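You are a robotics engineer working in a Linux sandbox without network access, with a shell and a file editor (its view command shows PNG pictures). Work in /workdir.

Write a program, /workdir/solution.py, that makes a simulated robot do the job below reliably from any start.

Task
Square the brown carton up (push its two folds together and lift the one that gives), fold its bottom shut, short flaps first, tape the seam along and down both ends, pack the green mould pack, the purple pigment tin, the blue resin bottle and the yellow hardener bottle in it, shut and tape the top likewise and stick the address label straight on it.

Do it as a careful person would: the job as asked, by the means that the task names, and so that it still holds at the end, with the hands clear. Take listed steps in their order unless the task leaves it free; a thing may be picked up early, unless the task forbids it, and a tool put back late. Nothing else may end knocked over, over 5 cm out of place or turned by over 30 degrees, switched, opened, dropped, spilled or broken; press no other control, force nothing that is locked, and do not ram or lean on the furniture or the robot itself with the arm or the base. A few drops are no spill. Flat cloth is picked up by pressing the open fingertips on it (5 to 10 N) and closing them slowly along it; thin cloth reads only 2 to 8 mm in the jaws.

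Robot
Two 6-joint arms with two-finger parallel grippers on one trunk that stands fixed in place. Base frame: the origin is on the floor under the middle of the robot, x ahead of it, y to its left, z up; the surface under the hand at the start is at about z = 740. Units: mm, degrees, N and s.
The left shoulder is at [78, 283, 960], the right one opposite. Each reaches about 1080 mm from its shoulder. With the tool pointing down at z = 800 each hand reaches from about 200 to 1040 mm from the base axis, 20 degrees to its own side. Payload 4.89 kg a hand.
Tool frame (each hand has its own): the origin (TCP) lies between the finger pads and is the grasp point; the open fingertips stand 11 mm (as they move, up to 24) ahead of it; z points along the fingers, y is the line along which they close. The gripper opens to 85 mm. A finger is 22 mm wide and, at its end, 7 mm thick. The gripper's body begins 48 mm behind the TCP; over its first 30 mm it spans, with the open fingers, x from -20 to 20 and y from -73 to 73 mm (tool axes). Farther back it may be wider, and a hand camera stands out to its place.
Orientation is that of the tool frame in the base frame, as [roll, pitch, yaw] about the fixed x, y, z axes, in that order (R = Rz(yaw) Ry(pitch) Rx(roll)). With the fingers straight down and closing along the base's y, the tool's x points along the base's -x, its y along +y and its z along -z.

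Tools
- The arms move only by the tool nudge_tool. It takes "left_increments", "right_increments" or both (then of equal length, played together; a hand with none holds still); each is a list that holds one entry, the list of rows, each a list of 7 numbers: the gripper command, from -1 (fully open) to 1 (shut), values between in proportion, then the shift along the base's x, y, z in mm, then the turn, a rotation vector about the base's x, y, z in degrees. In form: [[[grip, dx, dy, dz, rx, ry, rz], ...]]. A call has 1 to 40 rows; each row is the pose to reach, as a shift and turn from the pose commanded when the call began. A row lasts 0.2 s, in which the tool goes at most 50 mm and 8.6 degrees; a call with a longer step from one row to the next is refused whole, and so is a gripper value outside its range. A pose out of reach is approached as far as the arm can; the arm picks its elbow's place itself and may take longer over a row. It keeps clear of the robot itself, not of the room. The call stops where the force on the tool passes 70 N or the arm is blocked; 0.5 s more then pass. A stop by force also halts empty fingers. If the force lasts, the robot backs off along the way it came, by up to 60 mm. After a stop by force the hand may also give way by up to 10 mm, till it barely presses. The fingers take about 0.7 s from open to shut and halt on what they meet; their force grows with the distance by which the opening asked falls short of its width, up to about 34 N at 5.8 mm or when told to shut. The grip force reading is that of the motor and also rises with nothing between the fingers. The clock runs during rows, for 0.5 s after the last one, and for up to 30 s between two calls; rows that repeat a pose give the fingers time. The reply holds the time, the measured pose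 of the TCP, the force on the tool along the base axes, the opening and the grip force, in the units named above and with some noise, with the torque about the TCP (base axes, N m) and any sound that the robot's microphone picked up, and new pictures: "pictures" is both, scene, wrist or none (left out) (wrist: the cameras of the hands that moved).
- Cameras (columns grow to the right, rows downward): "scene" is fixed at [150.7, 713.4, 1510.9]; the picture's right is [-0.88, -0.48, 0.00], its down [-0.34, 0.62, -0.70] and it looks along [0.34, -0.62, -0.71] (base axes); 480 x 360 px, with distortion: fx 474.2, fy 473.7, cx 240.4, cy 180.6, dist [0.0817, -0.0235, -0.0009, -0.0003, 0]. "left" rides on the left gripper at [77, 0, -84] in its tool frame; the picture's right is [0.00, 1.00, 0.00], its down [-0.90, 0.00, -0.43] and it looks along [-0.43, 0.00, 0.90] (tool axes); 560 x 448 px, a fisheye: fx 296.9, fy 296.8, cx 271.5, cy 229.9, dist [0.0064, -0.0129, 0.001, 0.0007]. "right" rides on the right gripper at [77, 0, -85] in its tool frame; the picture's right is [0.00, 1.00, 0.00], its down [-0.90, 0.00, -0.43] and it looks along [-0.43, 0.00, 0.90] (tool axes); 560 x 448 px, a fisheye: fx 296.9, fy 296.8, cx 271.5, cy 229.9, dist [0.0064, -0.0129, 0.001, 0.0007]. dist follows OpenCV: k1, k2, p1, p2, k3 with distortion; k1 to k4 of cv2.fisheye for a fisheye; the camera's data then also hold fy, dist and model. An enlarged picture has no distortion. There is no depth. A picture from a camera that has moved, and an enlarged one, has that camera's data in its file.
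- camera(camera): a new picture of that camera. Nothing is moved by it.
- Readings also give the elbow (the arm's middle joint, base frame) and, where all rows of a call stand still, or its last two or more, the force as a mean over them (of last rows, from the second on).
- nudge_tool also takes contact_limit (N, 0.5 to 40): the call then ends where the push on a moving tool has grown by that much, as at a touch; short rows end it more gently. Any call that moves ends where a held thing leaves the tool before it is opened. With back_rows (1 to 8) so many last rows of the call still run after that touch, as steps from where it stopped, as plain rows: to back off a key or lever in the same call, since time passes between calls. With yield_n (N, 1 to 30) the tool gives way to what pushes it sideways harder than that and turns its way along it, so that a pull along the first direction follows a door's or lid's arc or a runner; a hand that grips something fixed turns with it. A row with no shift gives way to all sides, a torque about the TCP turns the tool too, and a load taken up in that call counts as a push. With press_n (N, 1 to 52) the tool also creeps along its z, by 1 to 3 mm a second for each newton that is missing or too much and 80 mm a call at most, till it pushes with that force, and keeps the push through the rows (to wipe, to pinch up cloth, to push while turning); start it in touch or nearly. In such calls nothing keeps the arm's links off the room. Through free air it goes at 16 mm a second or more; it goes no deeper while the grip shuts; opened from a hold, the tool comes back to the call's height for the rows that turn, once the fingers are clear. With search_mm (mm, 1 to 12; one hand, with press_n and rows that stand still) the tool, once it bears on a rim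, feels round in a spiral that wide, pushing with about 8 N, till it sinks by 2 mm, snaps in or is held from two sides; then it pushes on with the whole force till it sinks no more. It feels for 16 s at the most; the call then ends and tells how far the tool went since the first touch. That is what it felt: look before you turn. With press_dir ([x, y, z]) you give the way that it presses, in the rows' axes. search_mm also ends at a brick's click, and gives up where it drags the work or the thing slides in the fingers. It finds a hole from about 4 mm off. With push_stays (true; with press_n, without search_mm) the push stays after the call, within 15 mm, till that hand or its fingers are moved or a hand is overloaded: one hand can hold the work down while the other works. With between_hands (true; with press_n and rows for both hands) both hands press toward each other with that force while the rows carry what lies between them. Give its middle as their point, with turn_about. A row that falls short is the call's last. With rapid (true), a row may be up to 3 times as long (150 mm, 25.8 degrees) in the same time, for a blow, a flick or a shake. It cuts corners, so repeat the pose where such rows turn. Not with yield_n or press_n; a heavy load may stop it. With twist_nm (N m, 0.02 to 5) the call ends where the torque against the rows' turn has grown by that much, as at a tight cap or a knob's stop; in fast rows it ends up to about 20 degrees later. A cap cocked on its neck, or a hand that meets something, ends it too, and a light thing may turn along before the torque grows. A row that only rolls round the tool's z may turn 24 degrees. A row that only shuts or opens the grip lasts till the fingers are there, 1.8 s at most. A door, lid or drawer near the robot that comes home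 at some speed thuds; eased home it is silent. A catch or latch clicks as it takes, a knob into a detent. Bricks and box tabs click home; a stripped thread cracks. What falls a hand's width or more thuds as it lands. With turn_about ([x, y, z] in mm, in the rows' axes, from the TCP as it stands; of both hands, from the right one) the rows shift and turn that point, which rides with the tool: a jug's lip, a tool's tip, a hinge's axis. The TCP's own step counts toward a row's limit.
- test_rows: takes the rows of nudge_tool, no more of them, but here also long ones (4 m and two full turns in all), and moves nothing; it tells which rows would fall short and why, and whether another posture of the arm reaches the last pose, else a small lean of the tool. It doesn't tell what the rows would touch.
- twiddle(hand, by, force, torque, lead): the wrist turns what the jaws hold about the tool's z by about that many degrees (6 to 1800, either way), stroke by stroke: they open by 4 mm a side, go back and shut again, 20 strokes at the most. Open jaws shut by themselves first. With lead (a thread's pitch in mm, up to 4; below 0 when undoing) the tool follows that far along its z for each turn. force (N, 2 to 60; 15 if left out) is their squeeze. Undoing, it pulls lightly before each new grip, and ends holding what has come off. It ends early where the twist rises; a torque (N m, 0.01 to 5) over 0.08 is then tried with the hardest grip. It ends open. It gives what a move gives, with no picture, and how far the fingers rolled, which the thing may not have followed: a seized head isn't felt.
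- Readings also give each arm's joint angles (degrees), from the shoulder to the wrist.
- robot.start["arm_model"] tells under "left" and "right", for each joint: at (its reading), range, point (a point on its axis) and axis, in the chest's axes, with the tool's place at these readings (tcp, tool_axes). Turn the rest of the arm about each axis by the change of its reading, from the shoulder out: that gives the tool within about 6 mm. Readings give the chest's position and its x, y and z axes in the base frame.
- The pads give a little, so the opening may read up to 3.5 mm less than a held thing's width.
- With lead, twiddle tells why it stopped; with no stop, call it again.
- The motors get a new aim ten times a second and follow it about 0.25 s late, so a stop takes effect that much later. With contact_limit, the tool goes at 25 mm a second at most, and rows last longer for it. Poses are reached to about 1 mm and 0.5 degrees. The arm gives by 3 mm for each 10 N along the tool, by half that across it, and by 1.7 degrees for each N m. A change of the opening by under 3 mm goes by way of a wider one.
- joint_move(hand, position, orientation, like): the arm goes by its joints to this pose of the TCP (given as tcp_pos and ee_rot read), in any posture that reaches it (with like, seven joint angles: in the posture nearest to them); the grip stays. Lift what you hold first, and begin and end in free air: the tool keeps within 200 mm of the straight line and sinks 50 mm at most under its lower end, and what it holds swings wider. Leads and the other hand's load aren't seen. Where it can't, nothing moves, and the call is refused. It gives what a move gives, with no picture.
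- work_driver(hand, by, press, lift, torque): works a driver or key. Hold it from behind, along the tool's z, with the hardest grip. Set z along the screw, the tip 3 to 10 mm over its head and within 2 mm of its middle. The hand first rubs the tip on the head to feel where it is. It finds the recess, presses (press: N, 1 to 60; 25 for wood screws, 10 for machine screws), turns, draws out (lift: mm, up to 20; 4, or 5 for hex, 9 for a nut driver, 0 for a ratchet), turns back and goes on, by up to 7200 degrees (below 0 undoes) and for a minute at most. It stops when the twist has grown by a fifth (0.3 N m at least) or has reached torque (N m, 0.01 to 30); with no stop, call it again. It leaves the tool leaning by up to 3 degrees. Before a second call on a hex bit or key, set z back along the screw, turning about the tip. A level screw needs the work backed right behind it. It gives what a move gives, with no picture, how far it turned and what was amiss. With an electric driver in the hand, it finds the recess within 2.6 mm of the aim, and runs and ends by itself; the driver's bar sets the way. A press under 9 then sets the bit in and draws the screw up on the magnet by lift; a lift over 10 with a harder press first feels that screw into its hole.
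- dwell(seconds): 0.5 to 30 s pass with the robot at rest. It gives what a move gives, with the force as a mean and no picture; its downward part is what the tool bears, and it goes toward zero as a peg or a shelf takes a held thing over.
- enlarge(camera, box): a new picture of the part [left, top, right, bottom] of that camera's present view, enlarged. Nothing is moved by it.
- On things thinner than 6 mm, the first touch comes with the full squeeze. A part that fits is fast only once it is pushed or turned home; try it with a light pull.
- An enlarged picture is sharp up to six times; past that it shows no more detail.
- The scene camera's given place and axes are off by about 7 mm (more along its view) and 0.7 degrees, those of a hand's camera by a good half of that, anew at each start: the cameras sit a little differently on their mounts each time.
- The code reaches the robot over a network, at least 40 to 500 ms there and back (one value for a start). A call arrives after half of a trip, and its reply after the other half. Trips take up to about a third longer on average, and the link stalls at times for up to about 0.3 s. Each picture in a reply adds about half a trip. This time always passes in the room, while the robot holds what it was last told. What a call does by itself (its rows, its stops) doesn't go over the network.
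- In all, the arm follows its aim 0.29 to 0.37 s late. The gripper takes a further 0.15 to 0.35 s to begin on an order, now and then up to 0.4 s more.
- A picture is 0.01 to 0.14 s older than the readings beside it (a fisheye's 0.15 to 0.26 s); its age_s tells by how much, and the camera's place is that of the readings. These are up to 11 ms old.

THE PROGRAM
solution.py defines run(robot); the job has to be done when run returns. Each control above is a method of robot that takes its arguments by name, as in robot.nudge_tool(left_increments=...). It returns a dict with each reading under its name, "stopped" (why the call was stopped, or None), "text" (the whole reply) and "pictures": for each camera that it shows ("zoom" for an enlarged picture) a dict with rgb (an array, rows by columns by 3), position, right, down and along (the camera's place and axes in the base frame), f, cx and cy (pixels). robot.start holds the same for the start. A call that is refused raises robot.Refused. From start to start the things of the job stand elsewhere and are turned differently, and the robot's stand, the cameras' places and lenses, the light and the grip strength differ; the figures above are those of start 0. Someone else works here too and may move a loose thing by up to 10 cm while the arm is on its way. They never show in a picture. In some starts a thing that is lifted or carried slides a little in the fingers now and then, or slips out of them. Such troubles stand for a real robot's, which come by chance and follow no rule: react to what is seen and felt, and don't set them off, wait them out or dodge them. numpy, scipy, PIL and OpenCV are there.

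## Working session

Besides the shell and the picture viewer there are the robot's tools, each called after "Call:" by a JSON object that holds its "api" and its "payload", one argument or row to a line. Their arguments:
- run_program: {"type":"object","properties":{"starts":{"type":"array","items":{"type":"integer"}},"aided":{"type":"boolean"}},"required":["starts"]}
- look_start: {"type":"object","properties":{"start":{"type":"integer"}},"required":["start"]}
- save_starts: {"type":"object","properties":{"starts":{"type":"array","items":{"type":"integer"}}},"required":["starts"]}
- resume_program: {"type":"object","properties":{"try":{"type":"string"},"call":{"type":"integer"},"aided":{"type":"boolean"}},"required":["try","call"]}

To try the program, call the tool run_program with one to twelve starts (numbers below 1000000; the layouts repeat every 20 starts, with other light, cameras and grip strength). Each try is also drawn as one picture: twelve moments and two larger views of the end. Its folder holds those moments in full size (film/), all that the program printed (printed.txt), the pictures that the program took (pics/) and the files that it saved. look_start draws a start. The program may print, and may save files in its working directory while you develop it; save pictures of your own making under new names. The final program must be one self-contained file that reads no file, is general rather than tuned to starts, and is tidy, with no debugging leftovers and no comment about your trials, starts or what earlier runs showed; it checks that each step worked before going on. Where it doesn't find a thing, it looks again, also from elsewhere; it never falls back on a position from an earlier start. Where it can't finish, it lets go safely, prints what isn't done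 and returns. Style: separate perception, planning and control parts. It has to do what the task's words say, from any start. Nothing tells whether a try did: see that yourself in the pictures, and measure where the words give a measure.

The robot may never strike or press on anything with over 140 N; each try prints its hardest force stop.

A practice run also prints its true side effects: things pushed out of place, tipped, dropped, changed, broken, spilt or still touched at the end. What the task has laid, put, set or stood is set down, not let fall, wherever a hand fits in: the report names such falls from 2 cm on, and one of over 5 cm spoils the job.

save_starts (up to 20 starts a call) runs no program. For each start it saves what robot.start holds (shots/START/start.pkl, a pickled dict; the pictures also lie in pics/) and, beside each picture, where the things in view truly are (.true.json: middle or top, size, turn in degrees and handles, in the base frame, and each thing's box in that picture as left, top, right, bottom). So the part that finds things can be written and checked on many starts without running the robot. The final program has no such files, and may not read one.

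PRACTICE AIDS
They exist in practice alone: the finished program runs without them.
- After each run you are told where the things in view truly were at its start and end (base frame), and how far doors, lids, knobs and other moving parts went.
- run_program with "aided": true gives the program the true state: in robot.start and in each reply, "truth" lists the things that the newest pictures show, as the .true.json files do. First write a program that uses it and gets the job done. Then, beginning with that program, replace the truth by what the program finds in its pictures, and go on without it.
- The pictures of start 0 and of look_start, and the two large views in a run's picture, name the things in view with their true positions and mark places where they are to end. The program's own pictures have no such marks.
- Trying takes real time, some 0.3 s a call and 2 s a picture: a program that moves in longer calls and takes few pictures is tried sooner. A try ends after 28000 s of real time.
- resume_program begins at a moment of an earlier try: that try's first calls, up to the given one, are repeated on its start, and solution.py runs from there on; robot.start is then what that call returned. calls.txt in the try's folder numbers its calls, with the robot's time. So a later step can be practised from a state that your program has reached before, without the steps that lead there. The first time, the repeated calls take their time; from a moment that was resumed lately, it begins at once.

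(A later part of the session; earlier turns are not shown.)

Call:
{"api": "run_program", "payload": {
  "starts": [40,44,45,47,48,49],
  "aided": true
}}

```text
start 40: the program ran to its end; ended at 1107 s after 408 calls; force stops 0; side effects: none; picture: runs/051_start40/film.png
truly, at the start (base frame, mm): brown carton middle [426.0, 125.0, 742.0], turned -96.0 degrees; green mould pack middle [290.0, -169.0, 761.0], turned -87.0 degrees; brown carton inside top [381.0, 129.0, 808.0], turned -96.0 degrees; purple pigment tin middle [265.0, -101.0, 756.0], turned 173.0 degrees; blue resin bottle middle [419.0, -162.0, 780.0], turned -58.0 degrees; yellow hardener bottle middle [590.0, -5.0, 775.0], turned -137.0 degrees; address label middle [568.0, -120.0, 815.0], turned -90.0 degrees; carton leaflet middle [737.0, 196.0, 873.0], turned -88.0 degrees; red tape gun middle [464.0, 329.0, 769.0], turned -2.0 degrees; brown carton left top flap middle [508.0, 147.0, 748.0], turned to 0.0 degrees (shut 90.0, open 0.0); label feeder middle [648.0, -119.0, 808.0], turned -90.0 degrees; brown carton left wall middle [429.0, 155.0, 748.0], turned to 2.0 degrees (shut 90.0, open 0.0); brown carton front top flap middle [509.0, 117.0, 742.0], turned to 0.0 degrees (shut 90.0, open 0.0); upper cottage storey middle [435.0, -258.0, 767.0], turned -110.0 degrees; red cottage roof middle [532.0, -288.0, 771.0], turned -90.0 degrees; brown carton left bottom flap middle [349.0, 163.0, 748.0], turned to 0.0 degrees (shut 90.0, open 0.0)
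truly, at the end (base frame, mm): brown carton middle [442.0, 103.0, 792.0], turned -17.0 degrees; address label middle [415.0, 8.0, 845.0], turned -107.0 degrees; brown carton back top flap middle [418.0, 6.0, 843.0], turned to 90.3 degrees (shut 90.0, open 0.0); brown carton front top flap middle [432.0, 71.0, 843.0], turned to 90.4 degrees (shut 90.0, open 0.0); brown carton right top flap middle [485.0, 18.0, 837.0], turned to 92.9 degrees (shut 90.0, open 0.0); brown carton left top flap middle [365.0, 59.0, 838.0], turned to 92.8 degrees (shut 90.0, open 0.0); brown carton back wall middle [408.0, -26.0, 792.0], turned to 92.7 degrees (shut 90.0, open 0.0); brown carton right wall middle [517.0, 9.0, 792.0], turned to 87.3 degrees (shut 90.0, open 0.0); carton leaflet middle [737.0, 196.0, 873.0], turned -88.0 degrees; brown carton left wall middle [333.0, 67.0, 792.0], turned to 87.3 degrees (shut 90.0, open 0.0); light switch rocker middle [886.0, 150.0, 1193.0], turned to 7.0 degrees (shut -7.0, open 7.0); upper cottage storey middle [435.0, -258.0, 767.0], turned -110.0 degrees; red tape gun middle [465.0, 330.0, 769.0], turned -1.0 degrees; red turret top middle [282.0, -243.0, 754.0], turned -90.0 degrees; lower cottage storey middle [357.0, -303.0, 763.0], turned -75.0 degrees; label feeder middle [648.0, -119.0, 808.0], turned -90.0 degrees
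truly, parts that move: brown carton left top flap turns from 90 (shut) to 0 (open) degrees: 0 at the start, 0 to 154.2 on the way, 92.8 at the end; brown carton left wall turns from 90 (shut) to 0 (open) degrees: 2 at the start, 2 to 134.9 on the way, 87.3 at the end; brown carton front top flap turns from 90 (shut) to 0 (open) degrees: 0 at the start, -106.1 to 90.5 on the way, 90.4 at the end; brown carton left bottom flap turns from 90 (shut) to 0 (open) degrees: 0 at the start, 0 to 151.6 on the way, 89.6 at the end; light switch rocker turns from -7 (shut) to 7 (open) degrees: 7 at the start, 7 to 7 on the way, 7 at the end; brown carton back top flap turns from 90 (shut) to 0 (open) degrees: 0 at the start, -111 to 90.5 on the way, 90.3 at the end; brown carton back wall turns from 90 (shut) to 0 (open) degrees: 178 at the start, 45.1 to 178 on the way, 92.7 at the end; brown carton back bottom flap turns from 90 (shut) to 0 (open) degrees: 0 at the start, 0 to 90.5 on the way, 90 at the end
FAILED stick the label on Failed('the label is crooked')
clock 1103.0 calls 406

start 44: the program ran to its end; ended at 977 s after 379 calls; force stops 0; side effects: none; picture: runs/051_start44/film.png
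truly, at the start (base frame, mm): green mould pack middle [390.0, -250.0, 761.0], turned -125.0 degrees; brown carton inside top [398.0, 32.0, 808.0], turned -106.0 degrees; purple pigment tin middle [282.0, -272.0, 756.0], turned 17.0 degrees; blue resin bottle middle [349.0, -330.0, 780.0], turned 19.0 degrees; yellow hardener bottle middle [552.0, -232.0, 775.0], turned -113.0 degrees; address label middle [615.0, -259.0, 815.0], turned -101.0 degrees; carton leaflet middle [726.0, 37.0, 873.0], turned -93.0 degrees; garden leaflet middle [726.0, -588.0, 873.0], turned -90.0 degrees; red cottage roof middle [532.0, -388.0, 771.0], turned -90.0 degrees; brown carton left top flap middle [526.0, 28.0, 748.0], turned to 0.0 degrees (shut 90.0, open 0.0); brown carton front top flap middle [522.0, -2.0, 742.0], turned to 0.0 degrees (shut 90.0, open 0.0); upper cottage storey middle [435.0, -358.0, 767.0], turned -110.0 degrees; brown carton left wall middle [449.0, 49.0, 748.0], turned to 2.0 degrees (shut 90.0, open 0.0); label feeder middle [693.0, -275.0, 808.0], turned -101.0 degrees; red tape gun middle [445.0, 231.0, 769.0], turned -4.0 degrees; garden base middle [432.0, -588.0, 753.0], turned -90.0 degrees
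truly, at the end (base frame, mm): brown carton middle [436.0, 100.0, 792.0], turned -1.0 degrees; address label middle [434.0, 4.0, 845.0], turned -90.0 degrees; brown carton front top flap middle [435.0, 67.0, 843.0], turned to 90.4 degrees (shut 90.0, open 0.0); brown carton right top flap middle [501.0, 31.0, 838.0], turned to 92.2 degrees (shut 90.0, open 0.0); brown carton back top flap middle [440.0, -1.0, 843.0], turned to 90.2 degrees (shut 90.0, open 0.0); brown carton left top flap middle [374.0, 35.0, 838.0], turned to 92.7 degrees (shut 90.0, open 0.0); brown carton right wall middle [534.0, 32.0, 792.0], turned to 87.5 degrees (shut 90.0, open 0.0); brown carton back wall middle [440.0, -34.0, 792.0], turned to 92.5 degrees (shut 90.0, open 0.0); brown carton left wall middle [341.0, 34.0, 792.0], turned to 87.5 degrees (shut 90.0, open 0.0); carton leaflet middle [726.0, 37.0, 873.0], turned -93.0 degrees; red tape gun middle [447.0, 232.0, 769.0], turned -4.0 degrees; light switch rocker middle [886.0, 50.0, 1193.0], turned to 7.0 degrees (shut -7.0, open 7.0); upper cottage storey middle [435.0, -358.0, 767.0], turned -110.0 degrees; red turret top middle [282.0, -343.0, 754.0], turned -90.0 degrees; lower cottage storey middle [357.0, -403.0, 763.0], turned -75.0 degrees
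truly, parts that move: brown carton left top flap turns from 90 (shut) to 0 (open) degrees: 0 at the start, 0 to 153.9 on the way, 92.7 at the end; brown carton front top flap turns from 90 (shut) to 0 (open) degrees: 0 at the start, -108.3 to 90.5 on the way, 90.4 at the end; brown carton left wall turns from 90 (shut) to 0 (open) degrees: 2 at the start, 2 to 134.7 on the way, 87.5 at the end; brown carton left bottom flap turns from 90 (shut) to 0 (open) degrees: 0 at the start, 0 to 156.3 on the way, 89.6 at the end; brown carton right top flap turns from 90 (shut) to 0 (open) degrees: -0 at the start, -0 to 153.2 on the way, 92.2 at the end; brown carton right wall turns from 90 (shut) to 0 (open) degrees: 2 at the start, 2 to 91.7 on the way, 87.5 at the end; brown carton back top flap turns from 90 (shut) to 0 (open) degrees: 0 at the start, -108.5 to 90.5 on the way, 90.2 at the end; brown carton back wall turns from 90 (shut) to 0 (open) degrees: 178 at the start, 45.3 to 178 on the way, 92.5 at the end
ALL DONE
clock 974.6 calls 377

start 45: the program ran to its end; ended at 909 s after 385 calls; force stops 0; side effects: none; picture: runs/051_start45/film.png
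truly, at the start (base frame, mm): brown carton middle [495.0, 154.0, 742.0], turned -84.0 degrees; green mould pack middle [448.0, -148.0, 761.0], turned -98.0 degrees; brown carton inside top [450.0, 149.0, 808.0], turned -84.0 degrees; purple pigment tin middle [358.0, -38.0, 756.0], turned 113.0 degrees; blue resin bottle middle [700.0, 83.0, 780.0], turned 147.0 degrees; yellow hardener bottle middle [586.0, -111.0, 775.0], turned 102.0 degrees; address label middle [680.0, -104.0, 815.0], turned -96.0 degrees; label feeder middle [759.0, -113.0, 808.0], turned -96.0 degrees; red tape gun middle [590.0, 364.0, 769.0], turned -3.0 degrees; red cottage roof middle [632.0, -238.0, 771.0], turned -90.0 degrees; upper cottage storey middle [535.0, -208.0, 767.0], turned -110.0 degrees; carton leaflet middle [870.0, 232.0, 873.0], turned -87.0 degrees; brown carton right top flap middle [592.0, 3.0, 744.0], turned to -0.0 degrees (shut 90.0, open 0.0); brown carton left top flap middle [571.0, 192.0, 748.0], turned to 0.0 degrees (shut 90.0, open 0.0); brown carton back top flap middle [592.0, 33.0, 750.0], turned to 0.0 degrees (shut 90.0, open 0.0); lower cottage storey middle [457.0, -253.0, 763.0], turned -75.0 degrees
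truly, at the end (base frame, mm): brown carton middle [514.0, 111.0, 792.0], turned -1.0 degrees; address label middle [515.0, 12.0, 845.0], turned -90.0 degrees; brown carton front top flap middle [514.0, 78.0, 843.0], turned to 90.4 degrees (shut 90.0, open 0.0); brown carton right top flap middle [580.0, 42.0, 837.0], turned to 93.6 degrees (shut 90.0, open 0.0); brown carton back top flap middle [520.0, 10.0, 843.0], turned to 90.3 degrees (shut 90.0, open 0.0); brown carton left top flap middle [453.0, 46.0, 838.0], turned to 92.6 degrees (shut 90.0, open 0.0); brown carton right wall middle [613.0, 43.0, 792.0], turned to 87.0 degrees (shut 90.0, open 0.0); brown carton back wall middle [519.0, -23.0, 792.0], turned to 93.0 degrees (shut 90.0, open 0.0); brown carton left wall middle [420.0, 45.0, 792.0], turned to 87.0 degrees (shut 90.0, open 0.0); upper cottage storey middle [535.0, -208.0, 767.0], turned -110.0 degrees; red turret top middle [382.0, -193.0, 754.0], turned -90.0 degrees; lower cottage storey middle [457.0, -253.0, 763.0], turned -75.0 degrees; battery tea light middle [372.0, -273.0, 757.0], turned -90.0 degrees; carton leaflet middle [870.0, 232.0, 873.0], turned -87.0 degrees; red tape gun middle [593.0, 363.0, 769.0], turned -3.0 degrees; red cottage roof middle [632.0, -238.0, 771.0], turned -90.0 degrees
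truly, parts that move: brown carton right top flap turns from 90 (shut) to 0 (open) degrees: -0 at the start, -0 to 155.4 on the way, 93.6 at the end; brown carton left top flap turns from 90 (shut) to 0 (open) degrees: 0 at the start, 0 to 153.8 on the way, 92.6 at the end; brown carton back top flap turns from 90 (shut) to 0 (open) degrees: 0 at the start, -112.2 to 90.5 on the way, 90.3 at the end; brown carton left bottom flap turns from 90 (shut) to 0 (open) degrees: 0 at the start, 0 to 152.6 on the way, 89.6 at the end; brown carton left wall turns from 90 (shut) to 0 (open) degrees: 2 at the start, 2 to 134.6 on the way, 87 at the end; brown carton front bottom flap turns from 90 (shut) to 0 (open) degrees: 0 at the start, -2 to 90.4 on the way, 90 at the end; light switch rocker turns from -7 (shut) to 7 (open) degrees: 7 at the start, 7 to 7 on the way, 7 at the end; brown carton front top flap turns from 90 (shut) to 0 (open) degrees: 0 at the start, -105.5 to 90.5 on the way, 90.4 at the end
ALL DONE
clock 906.7 calls 383

start 47: the program ran to its end; ended at 869 s after 362 calls; force stops 0; side effects: none; picture: runs/051_start47/film.png
truly, at the start (base frame, mm): brown carton middle [353.0, 7.0, 742.0], turned -76.0 degrees; green mould pack middle [411.0, -269.0, 761.0], turned -83.0 degrees; brown carton inside top [310.0, -4.0, 808.0], turned -76.0 degrees; purple pigment tin middle [237.0, -143.0, 756.0], turned 139.0 degrees; blue resin bottle middle [655.0, -331.0, 780.0], turned -73.0 degrees; yellow hardener bottle middle [512.0, -246.0, 775.0], turned 64.0 degrees; address label middle [614.0, -210.0, 815.0], turned -102.0 degrees; carton leaflet middle [727.0, 94.0, 873.0], turned -96.0 degrees; brown carton left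 top flap middle [423.0, 56.0, 748.0], turned to 0.0 degrees (shut 90.0, open 0.0); brown carton front top flap middle [434.0, 28.0, 742.0], turned to 0.0 degrees (shut 90.0, open 0.0); garden leaflet middle [726.0, -588.0, 873.0], turned -90.0 degrees; brown carton back top flap middle [466.0, -98.0, 750.0], turned to 0.0 degrees (shut 90.0, open 0.0); brown carton right top flap middle [470.0, -128.0, 744.0], turned to -0.0 degrees (shut 90.0, open 0.0); brown carton left wall middle [346.0, 37.0, 748.0], turned to 2.0 degrees (shut 90.0, open 0.0); label feeder middle [692.0, -226.0, 808.0], turned -102.0 degrees; red cottage roof middle [532.0, -388.0, 771.0], turned -90.0 degrees
truly, at the end (base frame, mm): brown carton middle [407.0, 96.0, 792.0], turned -22.0 degrees; address label middle [371.0, 3.0, 845.0], turned -112.0 degrees; brown carton back top flap middle [375.0, 1.0, 843.0], turned to 90.2 degrees (shut 90.0, open 0.0); brown carton front top flap middle [394.0, 66.0, 843.0], turned to 90.4 degrees (shut 90.0, open 0.0); brown carton right top flap middle [443.0, 8.0, 837.0], turned to 93.8 degrees (shut 90.0, open 0.0); brown carton left top flap middle [326.0, 59.0, 838.0], turned to 92.8 degrees (shut 90.0, open 0.0); brown carton back wall middle [362.0, -30.0, 792.0], turned to 93.0 degrees (shut 90.0, open 0.0); brown carton right wall middle [474.0, -3.0, 792.0], turned to 87.0 degrees (shut 90.0, open 0.0); carton leaflet middle [727.0, 94.0, 873.0], turned -96.0 degrees; brown carton left wall middle [295.0, 70.0, 792.0], turned to 87.0 degrees (shut 90.0, open 0.0); red tape gun middle [386.0, 246.0, 769.0], turned 1.0 degrees; light switch rocker middle [886.0, 50.0, 1193.0], turned to 7.0 degrees (shut -7.0, open 7.0); upper cottage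 storey middle [435.0, -358.0, 767.0], turned -110.0 degrees; red turret top middle [282.0, -343.0, 754.0], turned -90.0 degrees; lower cottage storey middle [357.0, -403.0, 763.0], turned -75.0 degrees
truly, parts that move: brown carton left top flap turns from 90 (shut) to 0 (open) degrees: 0 at the start, 0 to 154 on the way, 92.8 at the end; brown carton front top flap turns from 90 (shut) to 0 (open) degrees: 0 at the start, -109.9 to 90.5 on the way, 90.4 at the end; brown carton back top flap turns from 90 (shut) to 0 (open) degrees: 0 at the start, -105.4 to 90.5 on the way, 90.2 at the end; brown carton right top flap turns from 90 (shut) to 0 (open) degrees: -0 at the start, -0 to 155.8 on the way, 93.8 at the end; brown carton left wall turns from 90 (shut) to 0 (open) degrees: 2 at the start, 2 to 134.8 on the way, 87 at the end; light switch rocker turns from -7 (shut) to 7 (open) degrees: 7 at the start, 7 to 7 on the way, 7 at the end; brown carton right wall turns from 90 (shut) to 0 (open) degrees: 2 at the start, 2 to 89.3 on the way, 87 at the end; brown carton back wall turns from 90 (shut) to 0 (open) degrees: 178 at the start, 45.2 to 178 on the way, 93 at the end
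FAILED stick the label on Failed('the label is crooked')
clock 866.5 calls 360

start 48: the program ran to its end; ended at 919 s after 392 calls; force stops 0; side effects: none; picture: runs/051_start48/film.png
truly, at the start (base frame, mm): brown carton middle [442.0, 194.0, 742.0], turned -93.0 degrees; green mould pack middle [293.0, -125.0, 761.0], turned -169.0 degrees; brown carton inside top [397.0, 196.0, 808.0], turned -93.0 degrees; purple pigment tin middle [514.0, -128.0, 756.0], turned 120.0 degrees; blue resin bottle middle [622.0, 98.0, 780.0], turned -92.0 degrees; yellow hardener bottle middle [593.0, 40.0, 775.0], turned -61.0 degrees; address label middle [602.0, -93.0, 815.0], turned -90.0 degrees; red tape gun middle [459.0, 393.0, 769.0], turned 3.0 degrees; label feeder middle [682.0, -93.0, 808.0], turned -90.0 degrees; carton leaflet middle [811.0, 231.0, 873.0], turned -92.0 degrees; brown carton left top flap middle [523.0, 220.0, 748.0], turned to 0.0 degrees (shut 90.0, open 0.0); upper cottage storey middle [485.0, -208.0, 767.0], turned -110.0 degrees; brown carton front top flap middle [525.0, 190.0, 742.0], turned to 0.0 degrees (shut 90.0, open 0.0); red cottage roof middle [582.0, -238.0, 771.0], turned -90.0 degrees; brown carton back top flap middle [519.0, 60.0, 750.0], turned to 0.0 degrees (shut 90.0, open 0.0); brown carton left wall middle [443.0, 224.0, 748.0], turned to 2.0 degrees (shut 90.0, open 0.0)
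truly, at the end (base frame, mm): brown carton middle [485.0, 127.0, 792.0], turned 0.0 degrees; address label middle [489.0, 28.0, 845.0], turned -89.0 degrees; brown carton front top flap middle [485.0, 94.0, 843.0], turned to 90.4 degrees (shut 90.0, open 0.0); brown carton right top flap middle [552.0, 59.0, 837.0], turned to 93.0 degrees (shut 90.0, open 0.0); brown carton back top flap middle [492.0, 27.0, 843.0], turned to 90.2 degrees (shut 90.0, open 0.0); brown carton left top flap middle [425.0, 61.0, 838.0], turned to 92.7 degrees (shut 90.0, open 0.0); brown carton right wall middle [585.0, 61.0, 792.0], turned to 87.0 degrees (shut 90.0, open 0.0); brown carton back wall middle [492.0, -6.0, 792.0], turned to 93.0 degrees (shut 90.0, open 0.0); brown carton left wall middle [392.0, 59.0, 792.0], turned to 87.0 degrees (shut 90.0, open 0.0); upper cottage storey middle [485.0, -208.0, 767.0], turned -110.0 degrees; red turret top middle [332.0, -193.0, 754.0], turned -90.0 degrees; carton leaflet middle [811.0, 231.0, 873.0], turned -92.0 degrees; lower cottage storey middle [407.0, -253.0, 763.0], turned -75.0 degrees; label feeder middle [675.0, -93.0, 808.0], turned -90.0 degrees; light switch rocker middle [936.0, 200.0, 1193.0], turned to 7.0 degrees (shut -7.0, open 7.0); battery tea light middle [322.0, -273.0, 757.0], turned -90.0 degrees
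truly, parts that move: brown carton left top flap turns from 90 (shut) to 0 (open) degrees: 0 at the start, 0 to 153.9 on the way, 92.7 at the end; brown carton front top flap turns from 90 (shut) to 0 (open) degrees: 0 at the start, -109.9 to 90.5 on the way, 90.4 at the end; brown carton back top flap turns from 90 (shut) to 0 (open) degrees: 0 at the start, -106.5 to 90.4 on the way, 90.2 at the end; brown carton left wall turns from 90 (shut) to 0 (open) degrees: 2 at the start, 2 to 135 on the way, 87 at the end; light switch rocker turns from -7 (shut) to 7 (open) degrees: 7 at the start, 7 to 7 on the way, 7 at the end; brown carton back wall turns from 90 (shut) to 0 (open) degrees: 178 at the start, 45 to 178 on the way, 93 at the end; brown carton left bottom flap turns from 90 (shut) to 0 (open) degrees: 0 at the start, 0 to 151.6 on the way, 89.6 at the end; brown carton front bottom flap turns from 90 (shut) to 0 (open) degrees: 0 at the start, 0 to 90.4 on the way, 90 at the end
ALL DONE
clock 916.9 calls 390

start 49: the program ran to its end; ended at 1014 s after 401 calls; force stops 0; side effects: none; picture: runs/051_start49/film.png
truly, at the start (base frame, mm): brown carton middle [401.0, 133.0, 742.0], turned -125.0 degrees; green mould pack middle [342.0, -155.0, 761.0], turned 23.0 degrees; brown carton inside top [364.0, 159.0, 808.0], turned -125.0 degrees; purple pigment tin middle [227.0, -192.0, 756.0], turned -87.0 degrees; blue resin bottle middle [565.0, 61.0, 780.0], turned 60.0 degrees; yellow hardener bottle middle [471.0, -91.0, 775.0], turned -114.0 degrees; address label middle [561.0, -178.0, 815.0], turned -77.0 degrees; red tape gun middle [411.0, 333.0, 769.0], turned 0.0 degrees; label feeder middle [639.0, -160.0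, 808.0], turned -77.0 degrees; red cottage roof middle [532.0, -288.0, 771.0], turned -90.0 degrees; upper cottage storey middle [435.0, -258.0, 767.0], turned -110.0 degrees; carton leaflet middle [744.0, 185.0, 873.0], turned -81.0 degrees; brown carton left wall middle [418.0, 158.0, 748.0], turned to 2.0 degrees (shut 90.0, open 0.0); garden leaflet middle [726.0, -488.0, 873.0], turned -90.0 degrees; brown carton left top flap middle [483.0, 112.0, 748.0], turned to 0.0 degrees (shut 90.0, open 0.0); brown carton left bottom flap middle [352.0, 203.0, 748.0], turned to 0.0 degrees (shut 90.0, open 0.0)
truly, at the end (base frame, mm): brown carton middle [485.0, 138.0, 792.0], turned -1.0 degrees; address label middle [485.0, 39.0, 845.0], turned -89.0 degrees; brown carton front top flap middle [485.0, 105.0, 843.0], turned to 90.4 degrees (shut 90.0, open 0.0); brown carton right top flap middle [551.0, 69.0, 837.0], turned to 93.1 degrees (shut 90.0, open 0.0); brown carton back top flap middle [491.0, 38.0, 843.0], turned to 90.2 degrees (shut 90.0, open 0.0); brown carton left top flap middle [424.0, 74.0, 838.0], turned to 92.7 degrees (shut 90.0, open 0.0); brown carton right wall middle [585.0, 70.0, 792.0], turned to 87.0 degrees (shut 90.0, open 0.0); brown carton back wall middle [490.0, 5.0, 792.0], turned to 93.0 degrees (shut 90.0, open 0.0); carton leaflet middle [744.0, 185.0, 873.0], turned -81.0 degrees; brown carton left wall middle [391.0, 72.0, 792.0], turned to 87.0 degrees (shut 90.0, open 0.0); light switch rocker middle [886.0, 150.0, 1193.0], turned to 7.0 degrees (shut -7.0, open 7.0); upper cottage storey middle [435.0, -258.0, 767.0], turned -110.0 degrees; label feeder middle [639.0, -160.0, 808.0], turned -77.0 degrees; red tape gun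 middle [415.0, 333.0, 769.0], turned 0.0 degrees; red turret top middle [282.0, -243.0, 754.0], turned -90.0 degrees; lower cottage storey middle [357.0, -303.0, 763.0], turned -75.0 degrees
truly, parts that move: brown carton left wall turns from 90 (shut) to 0 (open) degrees: 2 at the start, 2 to 135 on the way, 87 at the end; brown carton left top flap turns from 90 (shut) to 0 (open) degrees: 0 at the start, 0 to 153.9 on the way, 92.7 at the end; brown carton left bottom flap turns from 90 (shut) to 0 (open) degrees: 0 at the start, 0 to 155.1 on the way, 89.6 at the end; brown carton front bottom flap turns from 90 (shut) to 0 (open) degrees: 0 at the start, -1.5 to 90.6 on the way, 90 at the end; light switch rocker turns from -7 (shut) to 7 (open) degrees: 7 at the start, 7 to 7 on the way, 7 at the end; brown carton back top flap turns from 90 (shut) to 0 (open) degrees: 0 at the start, -109.4 to 90.4 on the way, 90.2 at the end; brown carton front top flap turns from 90 (shut) to 0 (open) degrees: 0 at the start, -107 to 90.5 on the way, 90.4 at the end; brown carton back wall turns from 90 (shut) to 0 (open) degrees: 178 at the start, 45 to 178 on the way, 93 at the end
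ALL DONE
clock 1011.4 calls 399
```

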